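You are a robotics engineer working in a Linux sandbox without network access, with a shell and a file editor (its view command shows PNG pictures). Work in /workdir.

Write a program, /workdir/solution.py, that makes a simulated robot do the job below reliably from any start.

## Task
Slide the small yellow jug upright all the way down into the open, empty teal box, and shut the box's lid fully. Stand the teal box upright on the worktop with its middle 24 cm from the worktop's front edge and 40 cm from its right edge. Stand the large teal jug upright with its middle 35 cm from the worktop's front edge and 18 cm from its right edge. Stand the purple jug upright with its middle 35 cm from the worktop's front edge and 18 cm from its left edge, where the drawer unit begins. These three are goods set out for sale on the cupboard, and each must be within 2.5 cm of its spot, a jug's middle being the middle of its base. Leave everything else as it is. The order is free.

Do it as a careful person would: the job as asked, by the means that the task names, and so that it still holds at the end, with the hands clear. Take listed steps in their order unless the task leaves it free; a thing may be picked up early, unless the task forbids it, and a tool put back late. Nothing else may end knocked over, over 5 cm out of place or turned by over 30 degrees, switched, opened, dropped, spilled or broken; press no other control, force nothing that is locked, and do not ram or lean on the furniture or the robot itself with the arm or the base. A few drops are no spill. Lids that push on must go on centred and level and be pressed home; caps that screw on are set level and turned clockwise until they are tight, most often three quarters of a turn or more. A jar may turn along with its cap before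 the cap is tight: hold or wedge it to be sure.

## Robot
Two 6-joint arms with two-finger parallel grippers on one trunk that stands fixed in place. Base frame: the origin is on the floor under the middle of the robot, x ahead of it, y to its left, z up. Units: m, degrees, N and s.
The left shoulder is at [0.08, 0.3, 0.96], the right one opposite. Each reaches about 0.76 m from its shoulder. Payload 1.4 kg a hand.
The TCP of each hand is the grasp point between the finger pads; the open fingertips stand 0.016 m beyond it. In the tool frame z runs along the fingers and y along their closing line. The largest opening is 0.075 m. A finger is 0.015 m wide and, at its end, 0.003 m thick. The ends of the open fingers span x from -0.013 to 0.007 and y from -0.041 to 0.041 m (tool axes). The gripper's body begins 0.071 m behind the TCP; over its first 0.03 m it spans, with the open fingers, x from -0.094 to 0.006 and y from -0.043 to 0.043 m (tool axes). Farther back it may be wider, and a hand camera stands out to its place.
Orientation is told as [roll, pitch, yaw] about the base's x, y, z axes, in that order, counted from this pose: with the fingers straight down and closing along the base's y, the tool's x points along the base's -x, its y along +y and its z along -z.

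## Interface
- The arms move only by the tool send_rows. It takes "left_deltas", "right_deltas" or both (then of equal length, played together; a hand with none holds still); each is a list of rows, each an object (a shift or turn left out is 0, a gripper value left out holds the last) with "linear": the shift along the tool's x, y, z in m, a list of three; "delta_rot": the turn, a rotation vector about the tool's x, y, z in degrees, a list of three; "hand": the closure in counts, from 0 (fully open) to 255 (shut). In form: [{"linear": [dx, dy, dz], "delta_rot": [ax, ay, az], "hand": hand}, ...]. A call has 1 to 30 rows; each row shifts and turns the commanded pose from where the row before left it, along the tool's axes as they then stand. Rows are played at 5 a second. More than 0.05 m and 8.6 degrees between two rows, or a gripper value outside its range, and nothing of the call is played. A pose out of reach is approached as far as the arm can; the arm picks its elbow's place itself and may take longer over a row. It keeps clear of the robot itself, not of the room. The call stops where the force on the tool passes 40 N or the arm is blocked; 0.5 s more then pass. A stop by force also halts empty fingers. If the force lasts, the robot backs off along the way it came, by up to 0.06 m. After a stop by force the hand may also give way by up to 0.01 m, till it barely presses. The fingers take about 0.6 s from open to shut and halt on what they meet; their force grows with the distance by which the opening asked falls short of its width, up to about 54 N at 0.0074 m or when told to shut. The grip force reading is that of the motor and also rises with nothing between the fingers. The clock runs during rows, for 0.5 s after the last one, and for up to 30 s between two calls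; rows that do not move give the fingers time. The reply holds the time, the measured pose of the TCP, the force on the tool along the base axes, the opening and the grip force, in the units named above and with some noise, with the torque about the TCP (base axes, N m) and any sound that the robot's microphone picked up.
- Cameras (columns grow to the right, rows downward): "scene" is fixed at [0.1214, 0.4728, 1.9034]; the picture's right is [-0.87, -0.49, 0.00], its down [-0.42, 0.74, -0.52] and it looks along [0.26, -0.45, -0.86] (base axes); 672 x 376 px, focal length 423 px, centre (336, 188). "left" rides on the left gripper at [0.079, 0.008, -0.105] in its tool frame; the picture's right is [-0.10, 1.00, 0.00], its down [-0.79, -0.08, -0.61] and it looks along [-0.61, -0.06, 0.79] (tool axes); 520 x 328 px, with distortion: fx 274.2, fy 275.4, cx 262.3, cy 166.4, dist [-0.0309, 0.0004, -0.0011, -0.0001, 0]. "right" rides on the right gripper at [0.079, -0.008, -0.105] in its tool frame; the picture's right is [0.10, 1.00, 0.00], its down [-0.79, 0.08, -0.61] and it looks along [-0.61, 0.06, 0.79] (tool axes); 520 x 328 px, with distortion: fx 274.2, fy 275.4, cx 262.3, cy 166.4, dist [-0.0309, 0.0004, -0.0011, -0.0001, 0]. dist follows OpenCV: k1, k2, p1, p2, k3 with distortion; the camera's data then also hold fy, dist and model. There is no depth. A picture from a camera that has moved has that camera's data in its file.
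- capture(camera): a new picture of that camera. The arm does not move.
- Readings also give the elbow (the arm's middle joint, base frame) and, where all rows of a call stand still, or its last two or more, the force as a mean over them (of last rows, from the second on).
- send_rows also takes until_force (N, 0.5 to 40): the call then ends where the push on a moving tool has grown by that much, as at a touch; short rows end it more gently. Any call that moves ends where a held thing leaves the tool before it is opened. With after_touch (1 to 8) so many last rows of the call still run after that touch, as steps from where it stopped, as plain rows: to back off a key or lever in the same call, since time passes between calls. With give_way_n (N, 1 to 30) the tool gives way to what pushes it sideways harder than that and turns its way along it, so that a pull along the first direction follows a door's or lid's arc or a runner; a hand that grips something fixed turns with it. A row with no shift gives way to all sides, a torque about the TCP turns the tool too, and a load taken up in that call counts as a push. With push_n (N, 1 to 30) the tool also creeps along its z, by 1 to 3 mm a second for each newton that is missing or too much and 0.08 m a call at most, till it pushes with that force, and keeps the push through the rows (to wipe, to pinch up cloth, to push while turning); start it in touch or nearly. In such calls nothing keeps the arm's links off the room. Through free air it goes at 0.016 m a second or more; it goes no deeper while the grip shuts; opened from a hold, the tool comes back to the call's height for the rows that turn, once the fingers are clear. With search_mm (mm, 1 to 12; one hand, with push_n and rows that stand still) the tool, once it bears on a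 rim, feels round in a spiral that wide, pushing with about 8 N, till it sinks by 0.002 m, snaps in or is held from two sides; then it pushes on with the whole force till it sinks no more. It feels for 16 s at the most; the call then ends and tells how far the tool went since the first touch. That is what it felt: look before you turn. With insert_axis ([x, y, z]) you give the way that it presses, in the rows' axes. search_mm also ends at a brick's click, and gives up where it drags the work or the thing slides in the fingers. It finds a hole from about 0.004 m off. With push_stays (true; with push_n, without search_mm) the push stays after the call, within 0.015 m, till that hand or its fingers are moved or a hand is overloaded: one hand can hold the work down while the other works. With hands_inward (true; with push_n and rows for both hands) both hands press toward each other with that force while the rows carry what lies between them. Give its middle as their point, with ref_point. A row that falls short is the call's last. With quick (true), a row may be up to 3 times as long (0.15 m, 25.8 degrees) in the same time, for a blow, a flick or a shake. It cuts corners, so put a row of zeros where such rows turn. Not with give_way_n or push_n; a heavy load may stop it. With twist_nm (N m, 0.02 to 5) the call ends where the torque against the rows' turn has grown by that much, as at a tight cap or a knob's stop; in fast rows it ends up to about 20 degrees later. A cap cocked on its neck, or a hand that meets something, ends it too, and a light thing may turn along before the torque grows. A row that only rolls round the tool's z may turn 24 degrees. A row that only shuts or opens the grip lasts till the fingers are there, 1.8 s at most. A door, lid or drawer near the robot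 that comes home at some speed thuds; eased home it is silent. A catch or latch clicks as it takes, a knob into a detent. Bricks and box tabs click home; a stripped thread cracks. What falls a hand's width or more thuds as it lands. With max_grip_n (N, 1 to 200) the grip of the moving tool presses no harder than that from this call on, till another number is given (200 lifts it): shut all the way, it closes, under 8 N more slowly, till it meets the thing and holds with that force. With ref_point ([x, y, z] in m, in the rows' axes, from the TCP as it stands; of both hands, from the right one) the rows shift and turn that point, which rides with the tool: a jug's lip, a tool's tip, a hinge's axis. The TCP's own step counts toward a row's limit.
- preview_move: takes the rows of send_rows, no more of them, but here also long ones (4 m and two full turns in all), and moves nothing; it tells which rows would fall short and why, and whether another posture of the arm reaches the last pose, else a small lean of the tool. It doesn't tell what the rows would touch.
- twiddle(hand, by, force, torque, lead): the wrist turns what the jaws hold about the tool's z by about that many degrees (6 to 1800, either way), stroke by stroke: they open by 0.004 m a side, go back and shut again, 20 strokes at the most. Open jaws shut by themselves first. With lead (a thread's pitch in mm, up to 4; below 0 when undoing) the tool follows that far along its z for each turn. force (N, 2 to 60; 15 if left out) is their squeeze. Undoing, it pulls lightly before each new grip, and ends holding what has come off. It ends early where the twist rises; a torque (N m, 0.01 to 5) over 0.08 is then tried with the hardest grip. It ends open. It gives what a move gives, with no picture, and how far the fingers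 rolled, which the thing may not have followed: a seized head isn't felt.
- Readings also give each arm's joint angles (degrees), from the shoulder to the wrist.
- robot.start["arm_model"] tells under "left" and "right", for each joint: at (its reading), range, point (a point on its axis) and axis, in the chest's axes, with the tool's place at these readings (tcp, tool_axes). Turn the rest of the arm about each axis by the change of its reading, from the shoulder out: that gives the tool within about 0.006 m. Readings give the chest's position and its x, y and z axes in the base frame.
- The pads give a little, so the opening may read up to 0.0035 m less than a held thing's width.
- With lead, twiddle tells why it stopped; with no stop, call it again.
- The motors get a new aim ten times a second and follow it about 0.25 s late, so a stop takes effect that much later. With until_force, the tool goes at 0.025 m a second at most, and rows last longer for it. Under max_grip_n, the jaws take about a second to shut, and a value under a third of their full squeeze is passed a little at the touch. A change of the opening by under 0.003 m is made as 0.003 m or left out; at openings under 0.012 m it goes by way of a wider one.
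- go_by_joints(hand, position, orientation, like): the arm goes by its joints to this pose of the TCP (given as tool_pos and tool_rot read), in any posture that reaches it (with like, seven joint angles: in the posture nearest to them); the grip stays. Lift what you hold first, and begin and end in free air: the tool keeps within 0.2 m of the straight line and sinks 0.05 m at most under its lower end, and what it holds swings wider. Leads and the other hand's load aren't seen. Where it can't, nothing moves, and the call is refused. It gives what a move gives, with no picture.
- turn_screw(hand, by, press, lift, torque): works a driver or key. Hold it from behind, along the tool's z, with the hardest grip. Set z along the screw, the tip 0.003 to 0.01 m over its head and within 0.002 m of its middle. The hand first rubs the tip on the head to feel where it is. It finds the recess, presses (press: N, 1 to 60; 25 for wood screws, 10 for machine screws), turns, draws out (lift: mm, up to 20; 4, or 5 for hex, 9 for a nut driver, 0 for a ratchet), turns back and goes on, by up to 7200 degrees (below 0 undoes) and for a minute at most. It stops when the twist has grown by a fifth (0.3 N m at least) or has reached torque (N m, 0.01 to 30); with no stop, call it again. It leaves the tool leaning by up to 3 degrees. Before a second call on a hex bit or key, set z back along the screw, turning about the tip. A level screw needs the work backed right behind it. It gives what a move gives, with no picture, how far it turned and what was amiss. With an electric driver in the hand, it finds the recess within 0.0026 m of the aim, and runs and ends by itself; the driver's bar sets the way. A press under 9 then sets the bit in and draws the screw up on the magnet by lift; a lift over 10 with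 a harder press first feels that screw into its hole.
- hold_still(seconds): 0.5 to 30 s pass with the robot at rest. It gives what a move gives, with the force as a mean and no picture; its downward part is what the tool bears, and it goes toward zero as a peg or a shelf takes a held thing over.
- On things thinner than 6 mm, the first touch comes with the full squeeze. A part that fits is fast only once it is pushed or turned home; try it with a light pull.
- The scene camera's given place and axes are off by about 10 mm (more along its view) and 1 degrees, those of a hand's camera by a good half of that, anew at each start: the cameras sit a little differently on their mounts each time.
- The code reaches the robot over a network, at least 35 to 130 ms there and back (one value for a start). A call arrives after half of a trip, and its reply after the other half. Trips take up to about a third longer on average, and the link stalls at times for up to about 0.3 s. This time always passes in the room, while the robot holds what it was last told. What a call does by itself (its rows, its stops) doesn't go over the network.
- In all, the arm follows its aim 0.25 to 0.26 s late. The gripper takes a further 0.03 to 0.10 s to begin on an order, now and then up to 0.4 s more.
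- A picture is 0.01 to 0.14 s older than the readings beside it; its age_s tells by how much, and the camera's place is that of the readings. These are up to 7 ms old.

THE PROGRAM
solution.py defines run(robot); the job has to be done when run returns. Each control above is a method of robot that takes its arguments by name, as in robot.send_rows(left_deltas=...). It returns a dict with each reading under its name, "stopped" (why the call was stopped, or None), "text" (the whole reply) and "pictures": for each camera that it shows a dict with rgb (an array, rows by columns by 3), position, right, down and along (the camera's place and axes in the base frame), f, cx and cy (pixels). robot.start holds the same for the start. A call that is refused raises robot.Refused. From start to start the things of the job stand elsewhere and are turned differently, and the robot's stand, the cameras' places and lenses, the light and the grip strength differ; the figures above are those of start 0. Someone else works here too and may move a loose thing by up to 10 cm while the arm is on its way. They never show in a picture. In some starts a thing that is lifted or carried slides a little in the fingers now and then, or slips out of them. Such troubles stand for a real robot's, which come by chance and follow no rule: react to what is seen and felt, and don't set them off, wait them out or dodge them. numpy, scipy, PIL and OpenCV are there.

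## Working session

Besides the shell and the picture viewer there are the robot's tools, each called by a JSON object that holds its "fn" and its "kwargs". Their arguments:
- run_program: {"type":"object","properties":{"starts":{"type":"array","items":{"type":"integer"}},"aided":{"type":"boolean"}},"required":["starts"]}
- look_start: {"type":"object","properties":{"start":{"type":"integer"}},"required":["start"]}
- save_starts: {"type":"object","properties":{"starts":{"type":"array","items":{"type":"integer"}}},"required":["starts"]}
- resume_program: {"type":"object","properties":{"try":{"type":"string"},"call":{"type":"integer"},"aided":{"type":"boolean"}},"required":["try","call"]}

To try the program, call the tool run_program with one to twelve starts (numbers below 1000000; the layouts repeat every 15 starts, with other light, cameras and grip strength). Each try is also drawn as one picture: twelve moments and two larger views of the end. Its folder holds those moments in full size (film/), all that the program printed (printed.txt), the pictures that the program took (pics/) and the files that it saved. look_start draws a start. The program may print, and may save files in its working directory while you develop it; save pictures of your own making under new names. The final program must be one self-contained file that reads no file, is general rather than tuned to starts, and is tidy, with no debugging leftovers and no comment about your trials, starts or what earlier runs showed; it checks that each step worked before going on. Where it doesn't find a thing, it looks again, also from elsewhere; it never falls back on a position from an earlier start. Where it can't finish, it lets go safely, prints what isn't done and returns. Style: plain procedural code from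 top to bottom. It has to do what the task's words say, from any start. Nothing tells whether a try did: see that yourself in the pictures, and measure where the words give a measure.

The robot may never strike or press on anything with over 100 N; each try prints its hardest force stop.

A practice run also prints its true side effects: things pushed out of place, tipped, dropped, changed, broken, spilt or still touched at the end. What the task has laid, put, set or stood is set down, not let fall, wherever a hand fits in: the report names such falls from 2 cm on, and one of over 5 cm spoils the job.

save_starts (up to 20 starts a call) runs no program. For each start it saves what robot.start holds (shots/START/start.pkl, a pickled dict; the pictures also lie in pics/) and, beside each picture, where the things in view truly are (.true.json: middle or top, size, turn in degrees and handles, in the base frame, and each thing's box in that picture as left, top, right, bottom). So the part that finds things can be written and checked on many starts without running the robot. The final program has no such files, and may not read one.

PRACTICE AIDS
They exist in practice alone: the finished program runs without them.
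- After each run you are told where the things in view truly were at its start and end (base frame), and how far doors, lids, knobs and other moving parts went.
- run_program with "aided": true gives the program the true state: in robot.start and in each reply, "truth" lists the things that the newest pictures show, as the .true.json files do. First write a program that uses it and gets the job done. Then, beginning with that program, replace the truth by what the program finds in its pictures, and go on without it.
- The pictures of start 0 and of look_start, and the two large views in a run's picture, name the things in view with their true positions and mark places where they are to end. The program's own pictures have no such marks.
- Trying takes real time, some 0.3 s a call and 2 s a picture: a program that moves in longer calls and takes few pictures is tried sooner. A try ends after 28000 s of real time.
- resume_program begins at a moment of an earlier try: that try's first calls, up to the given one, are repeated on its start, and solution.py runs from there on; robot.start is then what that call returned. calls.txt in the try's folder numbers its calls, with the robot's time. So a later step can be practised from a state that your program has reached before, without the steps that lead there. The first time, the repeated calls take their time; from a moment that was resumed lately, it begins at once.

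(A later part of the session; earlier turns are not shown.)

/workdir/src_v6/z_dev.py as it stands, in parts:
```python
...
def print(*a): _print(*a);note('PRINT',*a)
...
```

{"fn": "run_program", "kwargs": {"starts": [300,301,302,303,304,305,306,307,308,309,310,311]}}

```text
start 300: the program ran to its end; ended at 246 s after 182 calls; force stops 0; side effects: none; picture: runs/030_start300/film.png
truly, at the start (base frame, m): small vacuum jug middle [0.49, -0.094, 0.945], turned 151.0 degrees; small jug box middle [0.541, 0.079, 0.966], turned -180.0 degrees; store cupboard worktop top [0.598, -0.05, 0.87], turned -90.0 degrees; small jug box lid middle [0.541, -0.009, 1.103], turned to 133.6 degrees (shut 0.0, open 170.0); large vacuum jug middle [0.401, -0.329, 0.972], turned -180.0 degrees; medium vacuum jug middle [0.467, 0.274, 0.957], turned -180.0 degrees; medium jug lid middle [0.483, 0.274, 1.04], turned 180.0 degrees; large jug lid middle [0.417, -0.329, 1.07], turned 180.0 degrees; small jug lid middle [0.504, -0.102, 1.015], turned 151.0 degrees
truly, at the end (base frame, m): small jug box middle [0.555, -0.05, 0.966], turned -175.0 degrees; small jug box lid middle [0.555, -0.049, 1.061], turned to -0.0 degrees (shut 0.0, open 170.0); large vacuum jug middle [0.65, -0.274, 0.972], turned 180.0 degrees; medium vacuum jug middle [0.651, 0.174, 0.957], turned -176.0 degrees; large jug lid middle [0.667, -0.274, 1.07], turned 180.0 degrees
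truly, parts that move: small jug box lid turns from 0 (shut) to 170 (open) degrees: 133.6 at the start, -0 to 170 on the way, -0 at the end
Done.

start 301: the program ran to its end; ended at 261 s after 195 calls; force stops 0; side effects: none; picture: runs/030_start301/film.png
truly, at the start (base frame, m): small vacuum jug middle [0.585, 0.03, 0.945], turned -33.0 degrees; small jug box middle [0.624, 0.188, 0.966], turned -180.0 degrees; store cupboard worktop top [0.648, 0.0, 0.87], turned -90.0 degrees; small jug box lid middle [0.624, 0.1, 1.103], turned to 133.6 degrees (shut 0.0, open 170.0); large vacuum jug middle [0.514, -0.27, 0.972], turned -180.0 degrees; medium vacuum jug middle [0.515, 0.32, 0.957], turned -180.0 degrees; medium jug lid middle [0.531, 0.32, 1.04], turned 180.0 degrees; large jug lid middle [0.53, -0.27, 1.07], turned 180.0 degrees; small jug lid middle [0.571, 0.039, 1.015], turned -33.0 degrees; right store cupboard door middle [0.397, -0.199, 0.491], turned to 0.0 degrees (shut 0.0, open 108.0); left store cupboard door middle [0.397, 0.199, 0.491], turned to 0.0 degrees (shut 0.0, open 108.0)
truly, at the end (base frame, m): small jug box middle [0.605, -0.003, 0.966], turned -175.0 degrees; small jug box lid middle [0.605, -0.002, 1.061], turned to -0.0 degrees (shut 0.0, open 170.0); large vacuum jug middle [0.699, -0.222, 0.972], turned 179.0 degrees; medium vacuum jug middle [0.701, 0.222, 0.957], turned -175.0 degrees
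truly, parts that move: small jug box lid turns from 0 (shut) to 170 (open) degrees: 133.6 at the start, -0 to 170 on the way, -0 at the end; right store cupboard door turns from 0 (shut) to 108 (open) degrees: 0 at the start, 0 to 0 on the way, 0 at the end; left store cupboard door turns from 0 (shut) to 108 (open) degrees: 0 at the start, 0 to 0 on the way, 0 at the end
Done.

start 302: the program ran to its end; ended at 250 s after 185 calls; force stops 0; side effects: none; picture: runs/030_start302/film.png
truly, at the start (base frame, m): small vacuum jug middle [0.552, -0.159, 0.945], turned 60.0 degrees; small jug box middle [0.589, 0.091, 0.966], turned -180.0 degrees; small jug box lid middle [0.589, 0.003, 1.103], turned to 133.6 degrees (shut 0.0, open 170.0); large vacuum jug middle [0.474, -0.399, 0.972], turned -180.0 degrees; medium vacuum jug middle [0.495, 0.299, 0.957], turned -180.0 degrees; medium jug lid middle [0.511, 0.299, 1.04], turned 180.0 degrees; large jug lid middle [0.49, -0.399, 1.07], turned 180.0 degrees; small jug lid middle [0.544, -0.173, 1.015], turned 60.0 degrees; right store cupboard door middle [0.397, -0.249, 0.491], turned to 0.0 degrees (shut 0.0, open 108.0); left store cupboard door middle [0.397, 0.149, 0.491], turned to 0.0 degrees (shut 0.0, open 108.0)
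truly, at the end (base frame, m): small jug box middle [0.603, -0.046, 0.966], turned -175.0 degrees; small jug box lid middle [0.603, -0.045, 1.061], turned to -0.0 degrees (shut 0.0, open 170.0); large vacuum jug middle [0.699, -0.275, 0.972], turned -172.0 degrees; medium vacuum jug middle [0.699, 0.175, 0.957], turned -178.0 degrees
truly, parts that move: small jug box lid turns from 0 (shut) to 170 (open) degrees: 133.6 at the start, -0 to 170 on the way, -0 at the end; right store cupboard door turns from 0 (shut) to 108 (open) degrees: 0 at the start, 0 to 0 on the way, 0 at the end; left store cupboard door turns from 0 (shut) to 108 (open) degrees: 0 at the start, 0 to 0 on the way, 0 at the end; top supply unit drawer slides from 0 (shut) to 445 (open) mm: 0 at the start, 0 to 0 on the way, 0 at the end
Done.

start 303: the program ran to its end; ended at 262 s after 182 calls; force stops 0; side effects: none; picture: runs/030_start303/film.png
truly, at the start (base frame, m): small vacuum jug middle [0.525, -0.003, 0.945], turned 107.0 degrees; small jug box middle [0.535, 0.15, 0.966], turned -180.0 degrees; small jug box lid middle [0.535, 0.062, 1.103], turned to 133.6 degrees (shut 0.0, open 170.0); large vacuum jug middle [0.452, -0.278, 0.972], turned -180.0 degrees; medium vacuum jug middle [0.453, 0.304, 0.957], turned -180.0 degrees; medium jug lid middle [0.469, 0.304, 1.04], turned 180.0 degrees; large jug lid middle [0.468, -0.278, 1.07], turned 180.0 degrees; right store cupboard door middle [0.397, -0.249, 0.491], turned to 0.0 degrees (shut 0.0, open 108.0); top supply unit drawer middle [0.582, 0.67, 0.744], slid to 0.0 (shut 0.0, open 0.445); small jug lid middle [0.53, -0.019, 1.015], turned 107.0 degrees
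truly, at the end (base frame, m): small jug box middle [0.604, -0.05, 0.966], turned -173.0 degrees; small jug box lid middle [0.603, -0.049, 1.061], turned to -0.0 degrees (shut 0.0, open 170.0); large vacuum jug middle [0.696, -0.265, 0.972], turned 180.0 degrees; medium vacuum jug middle [0.7, 0.172, 0.957], turned -178.0 degrees
truly, parts that move: small jug box lid turns from 0 (shut) to 170 (open) degrees: 133.6 at the start, -0 to 153.9 on the way, -0 at the end; right store cupboard door turns from 0 (shut) to 108 (open) degrees: 0 at the start, 0 to 0 on the way, 0 at the end; top supply unit drawer slides from 0 (shut) to 445 (open) mm: 0 at the start, 0 to 0 on the way, 0 at the end
Done.

start 304: the program ran to its end; ended at 257 s after 195 calls; force stops 0; side effects: none; picture: runs/030_start304/film.png
truly, at the start (base frame, m): small vacuum jug middle [0.563, -0.234, 0.945], turned 2.0 degrees; small jug box middle [0.595, -0.031, 0.966], turned -180.0 degrees; store cupboard worktop top [0.648, -0.1, 0.87], turned -90.0 degrees; small jug box lid middle [0.595, -0.119, 1.103], turned to 133.6 degrees (shut 0.0, open 170.0); large vacuum jug middle [0.483, -0.457, 0.972], turned -180.0 degrees; medium vacuum jug middle [0.461, 0.248, 0.957], turned -180.0 degrees; medium jug lid middle [0.477, 0.248, 1.04], turned 180.0 degrees; small jug lid middle [0.547, -0.235, 1.015], turned 2.0 degrees; large jug lid middle [0.499, -0.457, 1.07], turned 180.0 degrees; top supply unit drawer middle [0.582, 0.62, 0.744], slid to 0.0 (shut 0.0, open 0.445); right store cupboard door middle [0.397, -0.299, 0.491], turned to 0.0 degrees (shut 0.0, open 108.0); microfibre cloth middle [0.647, 0.621, 0.873], its own corners [[0.824, 0.464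, 0.873], [0.803, 0.786, 0.875], [0.48, 0.772, 0.873], [0.501, 0.45, 0.875]], 100% lying open
truly, at the end (base frame, m): small jug box middle [0.606, -0.098, 0.966], turned -174.0 degrees; small jug box lid middle [0.606, -0.097, 1.061], turned to -0.0 degrees (shut 0.0, open 170.0); large vacuum jug middle [0.7, -0.33, 0.972], turned -168.0 degrees; medium vacuum jug middle [0.7, 0.123, 0.957], turned -175.0 degrees
truly, parts that move: small jug box lid turns from 0 (shut) to 170 (open) degrees: 133.6 at the start, -0 to 170 on the way, -0 at the end; top supply unit drawer slides from 0 (shut) to 445 (open) mm: 0 at the start, 0 to 0 on the way, 0 at the end; right store cupboard door turns from 0 (shut) to 108 (open) degrees: 0 at the start, 0 to 0 on the way, 0 at the end
Trouble: the box is not seen to stand open.
Done.

start 305: the program ran to its end; ended at 337 s after 230 calls; force stops 0; side effects: none; picture: runs/030_start305/film.png
truly, at the start (base frame, m): small vacuum jug middle [0.539, -0.25, 0.945], turned -28.0 degrees; small jug box middle [0.578, 0.146, 0.966], turned -180.0 degrees; store cupboard worktop top [0.598, -0.1, 0.87], turned -90.0 degrees; small jug box lid middle [0.578, 0.058, 1.103], turned to 133.6 degrees (shut 0.0, open 170.0); large vacuum jug middle [0.437, -0.402, 0.972], turned -180.0 degrees; medium vacuum jug middle [0.394, 0.19, 0.957], turned -180.0 degrees; medium jug lid middle [0.41, 0.19, 1.04], turned 180.0 degrees; large jug lid middle [0.453, -0.402, 1.07], turned 180.0 degrees; small jug lid middle [0.525, -0.242, 1.015], turned -28.0 degrees
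truly, at the end (base frame, m): small jug box middle [0.558, -0.097, 0.966], turned -175.0 degrees; small jug box lid middle [0.558, -0.096, 1.061], turned to -0.0 degrees (shut 0.0, open 170.0); large vacuum jug middle [0.653, -0.329, 0.972], turned -157.0 degrees; medium vacuum jug middle [0.649, 0.116, 0.957], turned -179.0 degrees; large jug lid middle [0.668, -0.322, 1.07], turned -157.0 degrees
truly, parts that move: small jug box lid turns from 0 (shut) to 170 (open) degrees: 133.6 at the start, -0 to 170 on the way, -0 at the end
Trouble: the box is not to be seen from close by.
Done.

start 306: the program ran to its end; ended at 261 s after 189 calls; force stops 0; side effects: none; picture: runs/030_start306/film.png
truly, at the start (base frame, m): small vacuum jug middle [0.584, -0.166, 0.945], turned 46.0 degrees; small jug box middle [0.596, 0.008, 0.966], turned -180.0 degrees; store cupboard worktop top [0.698, -0.1, 0.87], turned -90.0 degrees; small jug box lid middle [0.596, -0.08, 1.103], turned to 133.6 degrees (shut 0.0, open 170.0); large vacuum jug middle [0.525, -0.408, 0.972], turned -180.0 degrees; medium vacuum jug middle [0.47, 0.136, 0.957], turned -180.0 degrees; medium jug lid middle [0.486, 0.136, 1.04], turned 180.0 degrees; large jug lid middle [0.541, -0.408, 1.07], turned 180.0 degrees; small jug lid middle [0.573, -0.178, 1.015], turned 46.0 degrees; right store cupboard door middle [0.447, -0.299, 0.491], turned to 0.0 degrees (shut 0.0, open 108.0)
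truly, at the end (base frame, m): small jug box middle [0.655, -0.098, 0.966], turned -180.0 degrees; small jug box lid middle [0.655, -0.097, 1.061], turned to -0.0 degrees (shut 0.0, open 170.0); large vacuum jug middle [0.749, -0.325, 0.972], turned 179.0 degrees; medium vacuum jug middle [0.747, 0.11, 0.957], turned -176.0 degrees
truly, parts that move: small jug box lid turns from 0 (shut) to 170 (open) degrees: 133.6 at the start, -0 to 170 on the way, -0 at the end; right store cupboard door turns from 0 (shut) to 108 (open) degrees: 0 at the start, 0 to 0 on the way, 0 at the end
Done.

start 307: the program ran to its end; ended at 240 s after 177 calls; force stops 0; side effects: none; picture: runs/030_start307/film.png
truly, at the start (base frame, m): small vacuum jug middle [0.531, -0.188, 0.945], turned -3.0 degrees; small jug box middle [0.528, 0.023, 0.966], turned -180.0 degrees; store cupboard worktop top [0.648, -0.05, 0.87], turned -90.0 degrees; small jug box lid middle [0.528, -0.065, 1.103], turned to 133.6 degrees (shut 0.0, open 170.0); large vacuum jug middle [0.472, -0.374, 0.972], turned -180.0 degrees; medium vacuum jug middle [0.461, 0.288, 0.957], turned -180.0 degrees; medium jug lid middle [0.477, 0.288, 1.04], turned 180.0 degrees; large jug lid middle [0.488, -0.374, 1.07], turned 180.0 degrees; small jug lid middle [0.515, -0.187, 1.015], turned -3.0 degrees; right store cupboard door middle [0.397, -0.249, 0.491], turned to 0.0 degrees (shut 0.0, open 108.0); left store cupboard door middle [0.397, 0.149, 0.491], turned to 0.0 degrees (shut 0.0, open 108.0)
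truly, at the end (base frame, m): small jug box middle [0.613, -0.049, 0.966], turned -172.0 degrees; small jug box lid middle [0.613, -0.048, 1.061], turned to -0.0 degrees (shut 0.0, open 170.0); large vacuum jug middle [0.701, -0.28, 0.972], turned -171.0 degrees; medium vacuum jug middle [0.699, 0.172, 0.957], turned -175.0 degrees
truly, parts that move: small jug box lid turns from 0 (shut) to 170 (open) degrees: 133.6 at the start, -0 to 170 on the way, -0 at the end; right store cupboard door turns from 0 (shut) to 108 (open) degrees: 0 at the start, 0 to 0 on the way, 0 at the end; left store cupboard door turns from 0 (shut) to 108 (open) degrees: 0 at the start, 0 to 0 on the way, 0 at the end
Done.

start 308: the program ran to its end; ended at 276 s after 199 calls; force stops 0; side effects: none; picture: runs/030_start308/film.png
truly, at the start (base frame, m): small vacuum jug middle [0.538, -0.128, 0.945], turned -31.0 degrees; small jug box middle [0.52, 0.069, 0.966], turned -180.0 degrees; store cupboard worktop top [0.648, 0.0, 0.87], turned -90.0 degrees; small jug box lid middle [0.52, -0.019, 1.103], turned to 133.6 degrees (shut 0.0, open 170.0); large vacuum jug middle [0.455, -0.335, 0.972], turned -180.0 degrees; medium vacuum jug middle [0.498, 0.263, 0.957], turned -180.0 degrees; medium jug lid middle [0.514, 0.263, 1.04], turned 180.0 degrees; large jug lid middle [0.471, -0.335, 1.07], turned 180.0 degrees; small jug lid middle [0.524, -0.12, 1.015], turned -31.0 degrees; right store cupboard door middle [0.397, -0.199, 0.491], turned to 0.0 degrees (shut 0.0, open 108.0); left store cupboard door middle [0.397, 0.199, 0.491], turned to 0.0 degrees (shut 0.0, open 108.0)
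truly, at the end (base frame, m): small jug box middle [0.608, -0.004, 0.966], turned -176.0 degrees; small jug box lid middle [0.608, -0.003, 1.061], turned to -0.0 degrees (shut 0.0, open 170.0); large vacuum jug middle [0.701, -0.223, 0.972], turned -167.0 degrees; medium vacuum jug middle [0.699, 0.22, 0.957], turned -176.0 degrees
truly, parts that move: small jug box lid turns from 0 (shut) to 170 (open) degrees: 133.6 at the start, -0 to 170 on the way, -0 at the end; right store cupboard door turns from 0 (shut) to 108 (open) degrees: 0 at the start, 0 to 0 on the way, 0 at the end; left store cupboard door turns from 0 (shut) to 108 (open) degrees: 0 at the start, 0 to 0 on the way, 0 at the end
Trouble: the box is not to be seen from close by.
Done.

start 309: the program ran to its end; ended at 262 s after 183 calls; force stops 0; side effects: none; picture: runs/030_start309/film.png
truly, at the start (base frame, m): small vacuum jug middle [0.556, -0.205, 0.945], turned 59.0 degrees; small jug box middle [0.584, 0.093, 0.966], turned -180.0 degrees; small jug box lid middle [0.584, 0.005, 1.103], turned to 133.6 degrees (shut 0.0, open 170.0); large vacuum jug middle [0.508, -0.367, 0.972], turned -180.0 degrees; medium vacuum jug middle [0.461, 0.251, 0.957], turned -180.0 degrees; medium jug lid middle [0.477, 0.251, 1.04], turned 180.0 degrees; small jug lid middle [0.548, -0.219, 1.015], turned 59.0 degrees; large jug lid middle [0.524, -0.367, 1.07], turned 180.0 degrees; top supply unit drawer middle [0.582, 0.62, 0.744], slid to 0.0 (shut 0.0, open 0.445); right store cupboard door middle [0.397, -0.299, 0.491], turned to 0.0 degrees (shut 0.0, open 108.0); microfibre cloth middle [0.647, 0.621, 0.873], its own corners [[0.824, 0.464, 0.873],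 [0.803, 0.786, 0.875], [0.48, 0.772, 0.873], [0.501, 0.45, 0.875]], 100% lying open
truly, at the end (base frame, m): small jug box middle [0.603, -0.095, 0.966], turned -178.0 degrees; small jug box lid middle [0.603, -0.093, 1.061], turned to -0.0 degrees (shut 0.0, open 170.0); large vacuum jug middle [0.7, -0.326, 0.972], turned -170.0 degrees; medium vacuum jug middle [0.7, 0.125, 0.957], turned -178.0 degrees
truly, parts that move: small jug box lid turns from 0 (shut) to 170 (open) degrees: 133.6 at the start, -0 to 170 on the way, -0 at the end; top supply unit drawer slides from 0 (shut) to 445 (open) mm: 0 at the start, 0 to 0 on the way, 0 at the end; right store cupboard door turns from 0 (shut) to 108 (open) degrees: 0 at the start, 0 to 0 on the way, 0 at the end
Done.

start 310: the program ran to its end; ended at 257 s after 194 calls; force stops 0; side effects: none; picture: runs/030_start310/film.png
truly, at the start (base frame, m): small vacuum jug middle [0.564, -0.184, 0.945], turned -86.0 degrees; small jug box middle [0.594, 0.119, 0.966], turned -180.0 degrees; store cupboard worktop top [0.648, 0.0, 0.87], turned -90.0 degrees; small jug box lid middle [0.594, 0.031, 1.103], turned to 133.6 degrees (shut 0.0, open 170.0); large vacuum jug middle [0.518, -0.319, 0.972], turned -180.0 degrees; medium vacuum jug middle [0.468, 0.332, 0.957], turned -180.0 degrees; medium jug lid middle [0.484, 0.332, 1.04], turned 180.0 degrees; small jug lid middle [0.563, -0.168, 1.015], turned -86.0 degrees; large jug lid middle [0.534, -0.319, 1.07], turned 180.0 degrees; right store cupboard door middle [0.397, -0.199, 0.491], turned to 0.0 degrees (shut 0.0, open 108.0); left store cupboard door middle [0.397, 0.199, 0.491], turned to 0.0 degrees (shut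 0.0, open 108.0)
truly, at the end (base frame, m): small jug box middle [0.607, 0.0, 0.966], turned -178.0 degrees; small jug box lid middle [0.607, 0.001, 1.061], turned to -0.0 degrees (shut 0.0, open 170.0); large vacuum jug middle [0.709, -0.229, 0.972], turned -137.0 degrees; medium vacuum jug middle [0.698, 0.222, 0.957], turned -176.0 degrees
truly, parts that move: small jug box lid turns from 0 (shut) to 170 (open) degrees: 133.6 at the start, -0 to 170 on the way, -0 at the end; right store cupboard door turns from 0 (shut) to 108 (open) degrees: 0 at the start, 0 to 0 on the way, 0 at the end; left store cupboard door turns from 0 (shut) to 108 (open) degrees: 0 at the start, 0 to 0 on the way, 0 at the end
Done.

start 311: the program ran to its end; ended at 248 s after 179 calls; force stops 0; side effects: none; picture: runs/030_start311/film.png
truly, at the start (base frame, m): small vacuum jug middle [0.52, -0.205, 0.945], turned -126.0 degrees; small jug box middle [0.57, 0.008, 0.966], turned -180.0 degrees; store cupboard worktop top [0.648, -0.1, 0.87], turned -90.0 degrees; small jug box lid middle [0.57, -0.08, 1.103], turned to 133.6 degrees (shut 0.0, open 170.0); large vacuum jug middle [0.454, -0.397, 0.972], turned -180.0 degrees; medium vacuum jug middle [0.431, 0.217, 0.957], turned -180.0 degrees; medium jug lid middle [0.447, 0.217, 1.04], turned 180.0 degrees; large jug lid middle [0.47, -0.397, 1.07], turned 180.0 degrees; small jug lid middle [0.53, -0.192, 1.015], turned -126.0 degrees; right store cupboard door middle [0.397, -0.299, 0.491], turned to 0.0 degrees (shut 0.0, open 108.0); top supply unit drawer middle [0.582, 0.62, 0.744], slid to 0.0 (shut 0.0, open 0.445)
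truly, at the end (base frame, m): small jug box middle [0.606, -0.098, 0.966], turned -175.0 degrees; small jug box lid middle [0.606, -0.097, 1.061], turned to -0.0 degrees (shut 0.0, open 170.0); large vacuum jug middle [0.7, -0.327, 0.972], turned 179.0 degrees; medium vacuum jug middle [0.699, 0.12, 0.957], turned -179.0 degrees
truly, parts that move: small jug box lid turns from 0 (shut) to 170 (open) degrees: 133.6 at the start, -0 to 160.1 on the way, -0 at the end; right store cupboard door turns from 0 (shut) to 108 (open) degrees: 0 at the start, 0 to 0 on the way, 0 at the end; top supply unit drawer slides from 0 (shut) to 445 (open) mm: 0 at the start, 0 to 0 on the way, 0 at the end
Done.
```

```bash
cd /workdir && cat > /tmp/m.py <<'EOF'
import numpy as np
FRONT=[.315,.365,.365,.365,.365,.315,.415,.365,.365,.365,.365,.365,.365,.415,.415];MID=[-.05,0,-.05,-.05,-.1,-.1,-.1,-.05,0,-.1,0,-.1,-.15,-.05,-.05]
def show(E):
  for s,(b,t,p) in E.items():
    f,m=FRONT[s%15],MID[s%15]
    base=lambda j:np.array(j[:2])-0.0165*np.array([np.cos(np.radians(j[2])),np.sin(np.radians(j[2]))])
    print(s,*['%.0f'%(1000*np.linalg.norm(a-np.array(g))) for a,g in ((np.array(b),(f+.24,m)),(base(t),(f+.35,m-.22)),(base(p),(f+.35,m+.22)))],end=' | ')
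if __name__=='__main__': show({300:((.555,-.05),(.65,-.274,180),(.651,.174,-176)),301:((.605,-.003),(.699,-.222,179),(.701,.222,-175)),302:((.603,-.046),(.699,-.275,-172),(.699,.175,-178)),303:((.604,-.05),(.696,-.265,180),(.7,.172,-178)),304:((.606,-.098),(.7,-.33,-168),(.7,.123,-175)),305:((.558,-.097),(.653,-.329,-157),(.649,.116,-179)),306:((.655,-.098),(.749,-.325,179),(.747,.11,-176)),307:((.613,-.049),(.701,-.28,-171),(.699,.172,-175)),308:((.608,-.004),(.701,-.223,-167),(.699,.22,-176)),309:((.603,-.095),(.7,-.326,-170),(.7,.125,-178)),310:((.607,0),(.709,-.229,-137),(.698,.222,-176)),311:((.606,-.098),(.7,-.327,179),(.699,.12,-179))})
EOF
python /tmp/m.py; echo; ls runs/030_start305; ls runs/030_start305/pics | tr '\n' ' '; grep -l "close by" runs/0{19,2*}_*/printed.txt; grep -l "stand open" runs/0{19,2*}_*/printed.txt; grep -n capture runs/030_start305/calls.txt | tr '\n' ';' | cut -c1-2500
```

```text
300 0 4 6 | 301 3 2 4 | 302 4 3 6 | 303 1 6 3 | 304 2 7 5 | 305 4 4 4 | 306 2 5 9 | 307 8 8 3 | 308 5 2 1 | 309 5 3 6 | 310 2 6 3 | 311 2 7 1 | 
calls.txt
film
film.png
pics
printed.txt
solution.py
000_left.json 000_left.png 000_right.json 000_right.png 000_scene.json 000_scene.png 001_left.json 001_left.png 003_left.json 003_left.png 005_left.json 005_left.png 008_left.json 008_left.png 009_right.json 009_right.png 011_right.json 011_right.png 013_right.json 013_right.png 016_right.json 016_right.png 017_scene.json 017_scene.png 022_right.json 022_right.png 024_right.json 024_right.png 039_right.json 039_right.png 040_scene.json 040_scene.png 044_right.json 044_right.png 047_right.json 047_right.png 065_right.json 065_right.png 066_scene.json 066_scene.png 087_left.json 087_left.png 090_left.json 090_left.png 102_left.json 102_left.png 103_scene.json 103_scene.png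 107_left.json 107_left.png 112_left.json 112_left.png 131_left.json 131_left.png 132_scene.json 132_scene.png 135_left.json 135_left.png 138_right.json 138_right.png 142_right.json 142_right.png 150_right.json 150_right.png 151_left.json 151_left.png 156_right.json 156_right.png 157_left.json 157_left.png 162_right.json 162_right.png 163_left.json 163_left.png 176_right.json 176_right.png 182_left.json 182_left.png 184_left.json 184_left.png 197_left.json 197_left.png 198_scene.json 198_scene.png 202_right.json 202_right.png 205_right.json 205_right.png 206_scene.json 206_scene.png 209_scene.json 209_scene.png 210_left.json 210_left.png 211_right.json 211_right.png 215_right.json 215_right.png 218_right.json 218_right.png 239_right.json 239_right.png 240_scene.json 240_scene.png 243_right.json 243_right.png 247_left.json 247_left.png 248_scene.json 248_scene.png 255_right.json 255_right.png 256_scene.json 256_scene.png 258_scene.json 258_scene.png 259_left.json 259_left.png 260_right.json 260_right.png runs/024_start247/printed.txt
runs/025_start242/printed.txt
runs/025_start258/printed.txt
runs/026_start209/printed.txt
runs/026_start258/printed.txt
runs/026_start262/printed.txt
runs/027_start283/printed.txt
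1:1 0.1 s capture;3:3 2.2 s capture;5:5 3.8 s capture;7:7 5.8 s capture;8:8 5.9 s capture;10:10 8.7 s capture;12:12 10.4 s capture;14:14 12.4 s capture;15:15 12.6 s capture;19:19 19.2 s capture;21:21 21.3 s capture;33:33 41.4 s capture;34:34 41.8 s capture;38:38 46.0 s capture;40:40 48.2 s capture;55:55 68.8 s capture;56:56 69.2 s capture;73:73 119.4 s capture;75:75 121.5 s capture;85:85 136.1 s capture;86:86 136.4 s capture;90:90 140.3 s capture;94:94 145.4 s capture;110:110 172.1 s capture;111:111 172.5 s capture;114:114 175.8 s capture;117:117 178.4 s capture;120:120 181.6 s capture;128:128 189.9 s capture;129:129 190.2 s capture;132:132 204.2 s capture;133:133 204.6 s capture;138:138 208.7 s capture;139:139 209.1 s capture;150:150 229.1 s capture;156:156 235.8 s capture;158:158 238.1 s capture;169:169 257.1 s capture;170:170 257.4 s capture;174:174 260.5 s capture;177:177 265.5 s capture;178:178 265.8 s capture;181:181 270.5 s capture;182:182 270.8 s capture;183:183 271.1 s capture;187:187 274.0 s capture;190:190 278.5 s capture;209:209 303.6 s capture;210:210 303.9 s capture;213:213 306.8 s capture;217:217 316.5 s capture;218:218 316.9 s capture;225:225 332.9 s capture;226:226 333.2 s capture;228:228 335.9 s capture;229:229 336.3 s capture;230:230 336.6 s capture;
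```

View /workdir/runs/030_start308/film.png

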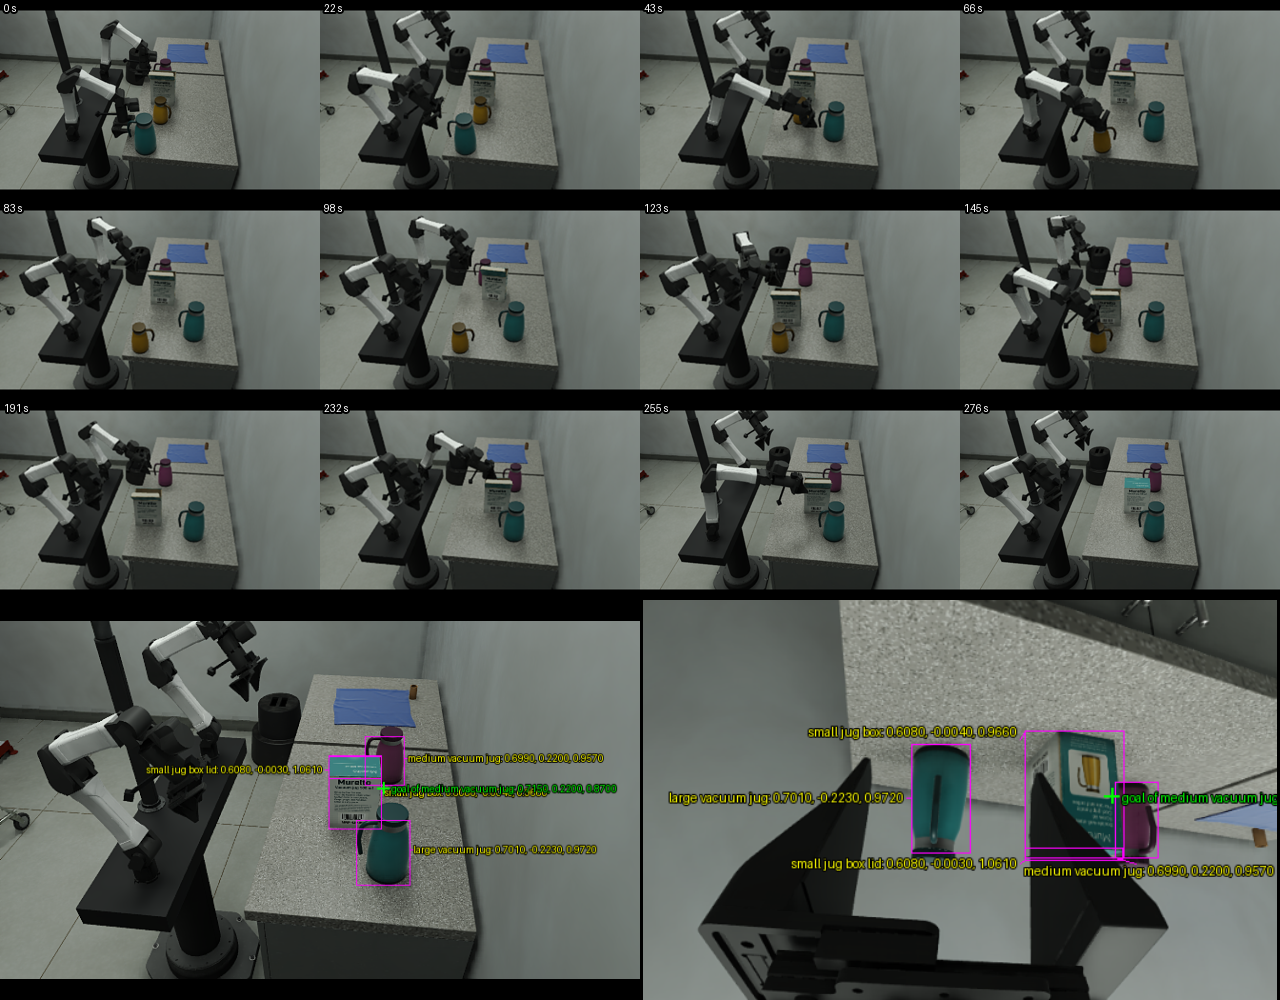

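```bash
cd /workdir && ls runs/030_start304/pics | grep png | tr '\n' ' '; python - <<'EOF'
from PIL import Image, ImageDraw
import glob,os
def sheet(fs,out):
    W,H=390,246
    im=Image.new('RGB',(W*4,H*((len(fs)+3)//4)))
    for i,f in enumerate(fs):
        p=Image.open(f).convert('RGB').resize((W,H));ImageDraw.Draw(p).text((4,4),f[9:17]+' '+os.path.basename(f),fill=(255,0,0));im.paste(p,((i%4)*W,(i//4)*H))
    im.save(out)
a=sorted(glob.glob('runs/030_start304/pics/*.png'));k=[i for i,f in enumerate(a)]
print(len(a))
b=['runs/030_start305/pics/'+n+'.png' for n in ('198_scene','202_right','205_right','206_scene')]
sheet(a[24:36]+b,'z.png')
EOF
```

```text
000_left.png 000_right.png 000_scene.png 001_left.png 004_left.png 007_left.png 009_left.png 010_right.png 014_right.png 016_right.png 018_right.png 019_scene.png 024_right.png 026_right.png 042_right.png 043_scene.png 047_right.png 050_right.png 069_right.png 070_scene.png 074_left.png 079_left.png 100_left.png 101_scene.png 104_left.png 107_scene.png 108_left.png 109_right.png 112_left.png 116_right.png 119_right.png 128_right.png 129_left.png 134_right.png 135_left.png 138_right.png 139_left.png 150_right.png 156_left.png 160_left.png 173_left.png 174_scene.png 178_right.png 182_right.png 202_right.png 203_scene.png 206_right.png 209_left.png 210_scene.png 218_right.png 219_scene.png 221_scene.png 222_left.png 223_right.png 54
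```

View /workdir/z.png

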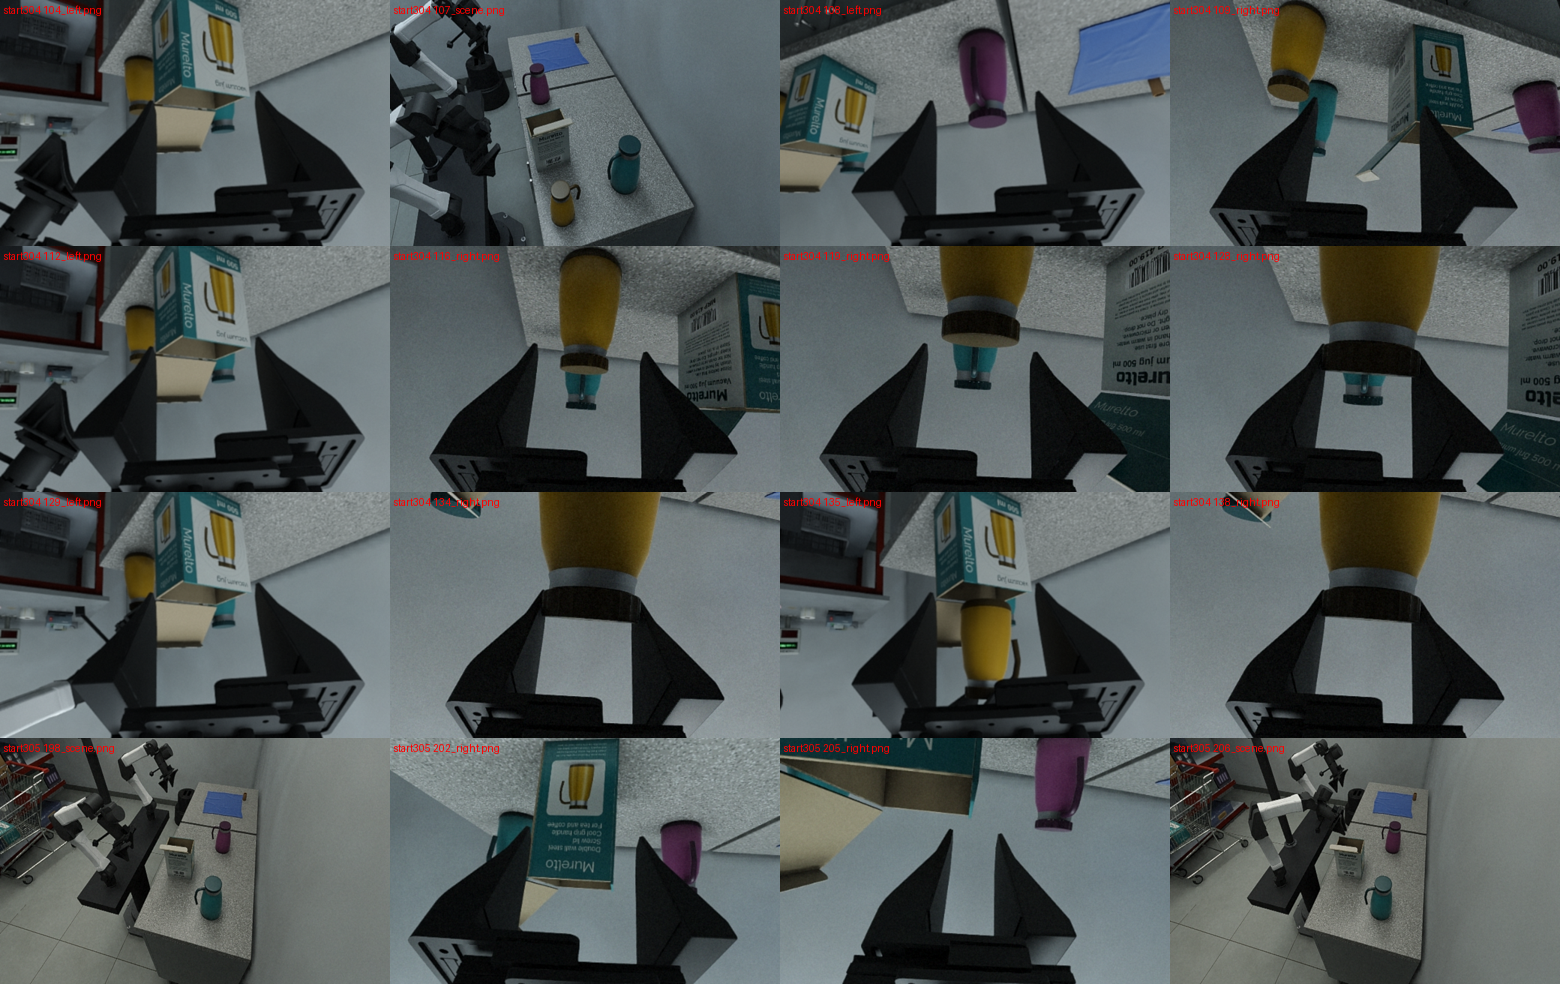

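```bash
cd /workdir && cp solution.py /tmp/final_v7.py && cp -r src src_v7 && ./build.sh && cat src/z_dev.py && cat dev/rv.py && cat dev/rv2.py
```

```text
1713 solution.py
# ---- DEV ONLY
import pickle as _pk, time as _time, traceback as _tb
np.set_printoptions(precision=4,suppress=True,linewidth=250)
_log=[];_txt=open('log.txt','w')
def note(*a):
    _txt.write(' '.join(str(v) for v in a)+'\n');_txt.flush()
_N={'small vacuum jug':'yellow','medium vacuum jug':'purple','large vacuum jug':'teal','small jug box':'box'}
def _truth(tr):
    out={};d={o['name']:o for o in tr if 'centre' in o}
    for k,n in _N.items():
        if k in d:
            o=d[k];y=o['yaw'];c=np.array(o['centre'])
            if n!='box': c=c-0.0165*direction(y)
            else: y=wrap(y+180)
            out[n]=(np.array([c[0],c[1],o['foot_top_z'][0]]),y,o['tilt'])
    for k,n in (('small jug lid','ylid'),('medium jug lid','plid'),('large jug lid','tlid')):
        if k in d: out[n]=(np.array(d[k]['centre']),d[k]['yaw'],d[k]['tilt'])
    if 'small jug box lid' in d: out['lid']=d['small jug box lid']['now']
    return out
def est(): return ' '.join(f"{n[:2]}({place_of(n)[0][0]:.3f},{place_of(n)[0][1]:.3f},{place_of(n)[0][2]:.3f},{place_of(n)[1]:.0f})" for n in THINGS+('top',) if n in world['known'])
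def tru(): return ' '.join(f"lid={v}" if n=='lid' else f"{n[:2]}({v[0][0]:.3f},{v[0][1]:.3f},{v[0][2]:.3f},{v[1]:.0f},t{v[2]})" for n,v in world.get('truth',{}).items())
_was={}
def _news(r):
    out=[]
    for n,t in (_truth(r['truth']) if 'truth' in r else {}).items():
        if n in('plid','tlid','ylid'): continue
        v=np.array([t/1000]) if n=='lid' else np.r_[t[0],direction(t[1])[:2]*0.05,t[2]/1000]
        if n not in _was or np.abs(v-_was[n]).max()>0.003:
            _was[n]=v;out.append(f"T:lid={t}" if n=='lid' else f"T:{n[:2]}({t[0][0]:.3f},{t[0][1]:.3f},{t[0][2]:.3f},{wrap(t[1]):.0f},t{t[2]})")
    return out
class _Spy:
    def __init__(s,r): s.r=r;s.start=r.start
    def capture(s,camera):
        r=s.r.capture(camera=camera)
        if 'truth' in r: world['truth']=_truth(r['truth'])
        snap={k:(v.copy() if hasattr(v,'copy') else v) for k,v in world.items() if k not in('robot','reading','views')}
        _log.append((camera,r,{k:v for k,v in world['reading'].items() if k not in('pictures','text')},snap));s.n=getattr(s,'n',0)+1
        return r
    def send_rows(s,**k):
        r=s.r.send_rows(**k);s.n=getattr(s,'n',0)+1;world['reading']=r
        for h in SIDE:
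            if h+'_deltas' in k:
                extra=[(a+': '+str(b))[:70] for a,b in r.items() if ' ' in a and 'joint angles' not in a and 'chest' not in a and 'joints allow' not in a and not a.startswith(OTHER[h]) and 'mean force' not in a and 'stopped in' not in a]+[str(r[a]) for a in r if a.startswith('sound') or a.startswith('hear')];P=pose_now(h)
                note(f"  #{s.n} t{r['time']:.0f} {h[0]}{len(k[h+'_deltas'])} ({P[0]:.3f},{P[1]:.3f},{P[2]:.3f},{P[3]:.1f},{P[4]:.1f}) F"+','.join(f'{v:.0f}' for v in r.get(h+'_mean force',r[h+'_contact_force'])),f"g{r[h+'_finger_gap']*1000:.1f}/{r[h+'_gripper_force']:.0f}",(r['stopped'] or '')[:75],*extra,*_news(r))
        return r
    def __getattr__(s,a):
        if a=='n': raise AttributeError
        s.n=getattr(s,'n',0)+1
        return getattr(s.r,a)
_play=play
def play(hand,rows,**o):
    r=_play(hand,rows,**o)
    _txt.seek(_txt.tell()-1);note(' S'+','.join(f'{v:.1f}' for v in strain(hand)));return r
_study=study;_shown={}
def study(view,*a):
    v=_study(view,*a);out=[]
    for n in THINGS:
        if n in world['known']:
            p,h=place_of(n)
            if n not in _shown or np.linalg.norm(p-_shown[n][0])>0.004 or abs(wrap(h-_shown[n][1]))>4:
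                _shown[n]=(p,h);out.append(f"{n[:2]}({p[0]:.3f},{p[1]:.3f},{p[2]:.3f},{h:.0f},t{np.degrees(np.arccos(axes_of(n)[2,2])):.0f})")
    for n,t in world.get('truth',{}).items():
        k=f"lid={t}" if n=='lid' else f"{n[:2]}({t[0][0]:.3f},{t[0][1]:.3f},{t[0][2]:.3f},{wrap(t[1]):.0f},t{t[2]})"
        if _shown.get('T'+n)!=k and n not in('plid','tlid'): _shown['T'+n]=k;out.append('T:'+k)
    note('LOOK',len(_log)-1,v['camera'][0],' '.join(f"{k[:2]}{len(f['points'])}/{f['share']*100:.0f}" for k,f in v['fits'].items()),'|',*out)
    return v
_print=print
def print(*a): _print(*a);note('PRINT',*a)
_run=run
def run(robot):
    t=_time.time()
    try: _run(_Spy(robot))
    except Exception: note(_tb.format_exc());print(_tb.format_exc()[-600:])
    finally:
        _pk.dump(_log,open('log.pkl','wb'));note('real',_time.time()-t)
# usage: rv.py RUN look... : redo study on logged pictures and draw them (red: model, green: edges used); -t puts things at their truth first
from off import *
import sys
def load(run): return pickle.load(open(glob.glob(D+f'runs/{run}*')[0]+'/log.pkl','rb'))
def enter(log,i):
    cam,r,reading,snap=log[i]
    world.clear();world.update(pickle.loads(pickle.dumps(snap)));world['reading']=reading
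    return make_view(cam,r['pictures'][cam])
def terr(n):
    t=world.get('truth',{}).get(n)
    if t is None: return ''
    p,h=place_of(n);return f"{n[:2]}:{((p-t[0])*1000).round(1)} {wrap(h-t[1]):.1f}"
if __name__=='__main__':
    log=load(sys.argv[1]);ims=[]
    for i in sys.argv[2:]:
        v=enter(log,int(i));study(v)
        print(i,v['camera'],{k:(len(f['points']),round(f['share'],2)) for k,f in v['fits'].items()},*[terr(n) for n in THINGS])
        ims.append(drawv(v,1.5))
    mont(ims,2)
# usage: rv2.py RUN:look ...
from rv import *
ims=[]
for a in sys.argv[1:]:
    r,i=a.split(':');log=load(r);v=enter(log,int(i));study(v)
    print(a,v['camera'],{k:(len(f['points']),round(f['share'],2)) for k,f in v['fits'].items()})
    ims.append(drawv(v,1.0))
mont(ims,3)
```

{"fn": "run_program", "kwargs": {"starts": [304,305]}}

```text
start 304: the program ran to its end; ended at 256 s after 191 calls; force stops 0; side effects: none; picture: runs/031_start304/film.png
truly, at the start (base frame, m): small vacuum jug middle [0.563, -0.234, 0.945], turned 2.0 degrees; small jug box middle [0.595, -0.031, 0.966], turned -180.0 degrees; store cupboard worktop top [0.648, -0.1, 0.87], turned -90.0 degrees; small jug box lid middle [0.595, -0.119, 1.103], turned to 133.6 degrees (shut 0.0, open 170.0); large vacuum jug middle [0.483, -0.457, 0.972], turned -180.0 degrees; medium vacuum jug middle [0.461, 0.248, 0.957], turned -180.0 degrees; medium jug lid middle [0.477, 0.248, 1.04], turned 180.0 degrees; small jug lid middle [0.547, -0.235, 1.015], turned 2.0 degrees; large jug lid middle [0.499, -0.457, 1.07], turned 180.0 degrees; top supply unit drawer middle [0.582, 0.62, 0.744], slid to 0.0 (shut 0.0, open 0.445); right store cupboard door middle [0.397, -0.299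, 0.491], turned to 0.0 degrees (shut 0.0, open 108.0); microfibre cloth middle [0.647, 0.621, 0.873], its own corners [[0.824, 0.464, 0.873], [0.803, 0.786, 0.875], [0.48, 0.772, 0.873], [0.501, 0.45, 0.875]], 100% lying open
truly, at the end (base frame, m): small jug box middle [0.604, -0.099, 0.966], turned -175.0 degrees; small jug box lid middle [0.604, -0.098, 1.061], turned to -0.0 degrees (shut 0.0, open 170.0); large vacuum jug middle [0.701, -0.33, 0.972], turned -168.0 degrees; medium vacuum jug middle [0.699, 0.122, 0.957], turned -175.0 degrees
truly, parts that move: small jug box lid turns from 0 (shut) to 170 (open) degrees: 133.6 at the start, -0 to 170 on the way, -0 at the end; top supply unit drawer slides from 0 (shut) to 445 (open) mm: 0 at the start, 0 to 0 on the way, 0 at the end; right store cupboard door turns from 0 (shut) to 108 (open) degrees: 0 at the start, 0 to 0 on the way, 0 at the end
Trouble: the box is not seen to stand open.
Done.

start 305: the program ran to its end; ended at 333 s after 226 calls; force stops 0; side effects: none; picture: runs/031_start305/film.png
truly, at the start (base frame, m): small vacuum jug middle [0.539, -0.25, 0.945], turned -28.0 degrees; small jug box middle [0.578, 0.146, 0.966], turned -180.0 degrees; store cupboard worktop top [0.598, -0.1, 0.87], turned -90.0 degrees; small jug box lid middle [0.578, 0.058, 1.103], turned to 133.6 degrees (shut 0.0, open 170.0); large vacuum jug middle [0.437, -0.402, 0.972], turned -180.0 degrees; medium vacuum jug middle [0.394, 0.19, 0.957], turned -180.0 degrees; medium jug lid middle [0.41, 0.19, 1.04], turned 180.0 degrees; large jug lid middle [0.453, -0.402, 1.07], turned 180.0 degrees; small jug lid middle [0.525, -0.242, 1.015], turned -28.0 degrees
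truly, at the end (base frame, m): small jug box middle [0.556, -0.098, 0.966], turned -177.0 degrees; small jug box lid middle [0.556, -0.096, 1.061], turned to -0.0 degrees (shut 0.0, open 170.0); large vacuum jug middle [0.653, -0.328, 0.972], turned -157.0 degrees; medium vacuum jug middle [0.647, 0.116, 0.957], turned -179.0 degrees; large jug lid middle [0.668, -0.322, 1.07], turned -157.0 degrees
truly, parts that move: small jug box lid turns from 0 (shut) to 170 (open) degrees: 133.6 at the start, -0 to 169.9 on the way, -0 at the end
Trouble: the box is not to be seen from close by.
Done.
```

```bash
cd /workdir && for s in 304 305; do grep -B7 -A8 "PRINT Trouble" runs/031_start$s/log.txt | cut -c1-150; echo; done; cat dev/off.py | tail -n +6
```

```text
  #76 t95 l7 (0.404,-0.076,1.097,3.9,57.3) F-2,7,-4 g30.3/0  S-0.2,0.8,-1.2,0.9,-0.5,-0.3
  #77 t99 l15 (0.242,0.300,1.120,-11.4,32.3) F0,-2,-4 g30.3/0  S0.8,0.0,-0.6,0.6,0.8,0.8
  #78 t100 l3 (0.241,0.299,1.121,-11.9,32.2) F0,-1,-0 g75.0/0  S0.7,-0.0,-0.3,0.3,0.3,0.3
LOOK 19 l pu81/86 bo80/82 to50/106 | bo(0.450,-0.128,0.870,5,t0)
LOOK 20 s te67/71 pu78/83 ye59/63 bo34/89 to94/99 |
  #82 t104 l11 (0.296,0.054,1.141,-47.2,41.3) F-3,4,-5 g75.0/0  S-0.1,0.3,-0.6,-0.5,0.4,0.3
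LOOK 21 l te29/62 ye41/93 bo76/80 to31/100 |
PRINT Trouble: the box is not seen to stand open.
  #85 t107 l11 (0.246,0.299,1.125,-12.3,34.2) F1,-2,2 g75.0/0  S0.1,-0.4,0.5,0.3,0.1,0.4
LOOK 22 s te66/70 pu79/84 ye57/61 bo34/89 to94/99 |
LOOK 23 l te32/59 pu81/86 bo81/85 to48/104 |
LOOK 24 r te43/90 pu52/80 ye79/87 bo64/82 to50/102 |
  #90 t111 l11 (0.293,0.051,1.140,-47.8,41.1) F-3,3,-5 g75.0/0  S-0.1,-0.2,0.3,-0.6,0.4,0.1
LOOK 25 l te27/56 ye38/95 bo78/80 to30/100 |
  #93 t114 r7 (0.311,-0.406,1.044,9.9,41.8) F-1,1,-2 g75.0/0  S-0.1,0.6,-0.2,-0.1,-0.2,-0.2
LOOK 26 r te52/93 ye72/77 bo40/95 to30/100 |

LOOK 36 s te80/85 pu85/90 to90/98 |
  #172 t259 r9 (0.258,-0.105,1.055,-7.1,41.1) F0,-4,-4 g74.5/0  S0.2,0.4,-0.5,0.0,0.4,0.1
LOOK 37 r pu38/100 bo51/96 to33/97 |
  #174 t261 r3 (0.258,-0.105,1.054,-7.4,41.2) F0,-3,-2 g30.4/0  S0.1,0.2,-0.5,0.1,0.3,-0.3
  #175 t264 r11 (0.395,-0.076,1.099,3.8,58.1) F1,2,0 g30.4/0  S-0.4,-0.6,0.2,-0.3,-0.8,-0.5
LOOK 38 r pu49/60 to14/100 |
LOOK 39 s te78/83 pu85/90 to84/95 |
PRINT Trouble: the box is not to be seen from close by.
  #179 t267 r11 (0.239,-0.299,1.120,12.0,33.7) F-1,3,-6 g30.4/0  S-0.5,0.3,-0.6,0.2,-0.6,-0.8
  #180 t268 r3 (0.239,-0.299,1.120,11.9,33.7) F-0,1,-2 g75.0/0  S-0.1,0.2,-0.3,0.0,-0.2,-0.7
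LOOK 40 s te79/84 pu85/90 to91/99 |
LOOK 41 l te25/68 pu76/81 bo56/92 to44/102 |
LOOK 42 r te51/82 bo66/90 to47/100 |
  #186 t272 r9 (0.259,-0.103,1.055,-7.2,41.4) F1,-4,-4 g75.0/0  S0.3,0.6,-1.0,0.5,0.6,0.3
LOOK 43 r pu38/100 bo47/98 to33/97 |
  #188 t274 r3 (0.262,-0.100,1.055,-7.4,41.8) F0,-1,-1 g30.1/0  S0.2,-0.1,-0.4,0.5,0.2,0.0

from vis0 import truth_objs,FRONT,MID
class Fake: pass
def start(s):
    r=Fake();r.start=pickle.load(open(D+f'shots/{s if s<55 else s%15}/start.pkl','rb'));begin(r)
    o=truth_objs(json.load(open(D+f'shots/{s%15}/pics/000_scene.true.json'))['things']);o['top']=(np.array([FRONT[s%15],MID[s%15]-.4,.87]),0)
    return o
def errs(objs):
    return ' '.join(f"{n[:2]}:{((place_of(n)[0]-objs[n][0])[:2]*1000).round(1)}"+(f"{wrap(place_of(n)[1]-objs[n][1]):.1f}" if n in('box','top') else '') for n in THINGS+('top',) if n in world['known'] and n in objs)
def drawv(view,s=2,mask=None):
    im=(np.clip(view['image'][:,:,::-1]*0.62,0,1)**0.8*255)
    eye=eye_of(view)
    if mask: im[...,0]+=50*(1-open_sight(view,eye,mask))
    im=cv2.resize(np.clip(im,0,255).astype(np.uint8),None,fx=s,fy=s,interpolation=cv2.INTER_CUBIC)
    for n in world['known']:
        m=place_of(n)[0];A=axes_of(n);e=outline(n,(eye[0]-m)@A)
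        if e is None: continue
        P=e[0] if n not in JUGS else np.vstack([e[0],handle_line(n)])
        for p in project(view,eye,P@A.T+m): cv2.circle(im,tuple(np.round((p+0.5)*s-0.5).astype(int).tolist()),1,(0,0,255),-1)
    for n,f in view.get('fits',{}).items():
        for p in f['found']: cv2.circle(im,tuple(np.round((p+0.5)*s-0.5).astype(int).tolist()),1,(0,255,0),-1)
    return im if view['camera']=='scene' else im[::-1,::-1].copy()
def mont(ims,cols,out=D+'z.png'):
    H=max(i.shape[0] for i in ims);W=max(i.shape[1] for i in ims)
    ims=[cv2.copyMakeBorder(i,0,H-i.shape[0],0,W-i.shape[1],0) for i in ims]
    while len(ims)%cols: ims.append(np.zeros_like(ims[0]))
    cv2.imwrite(out,np.vstack([np.hstack(ims[i:i+cols]) for i in range(0,len(ims),cols)]))
```

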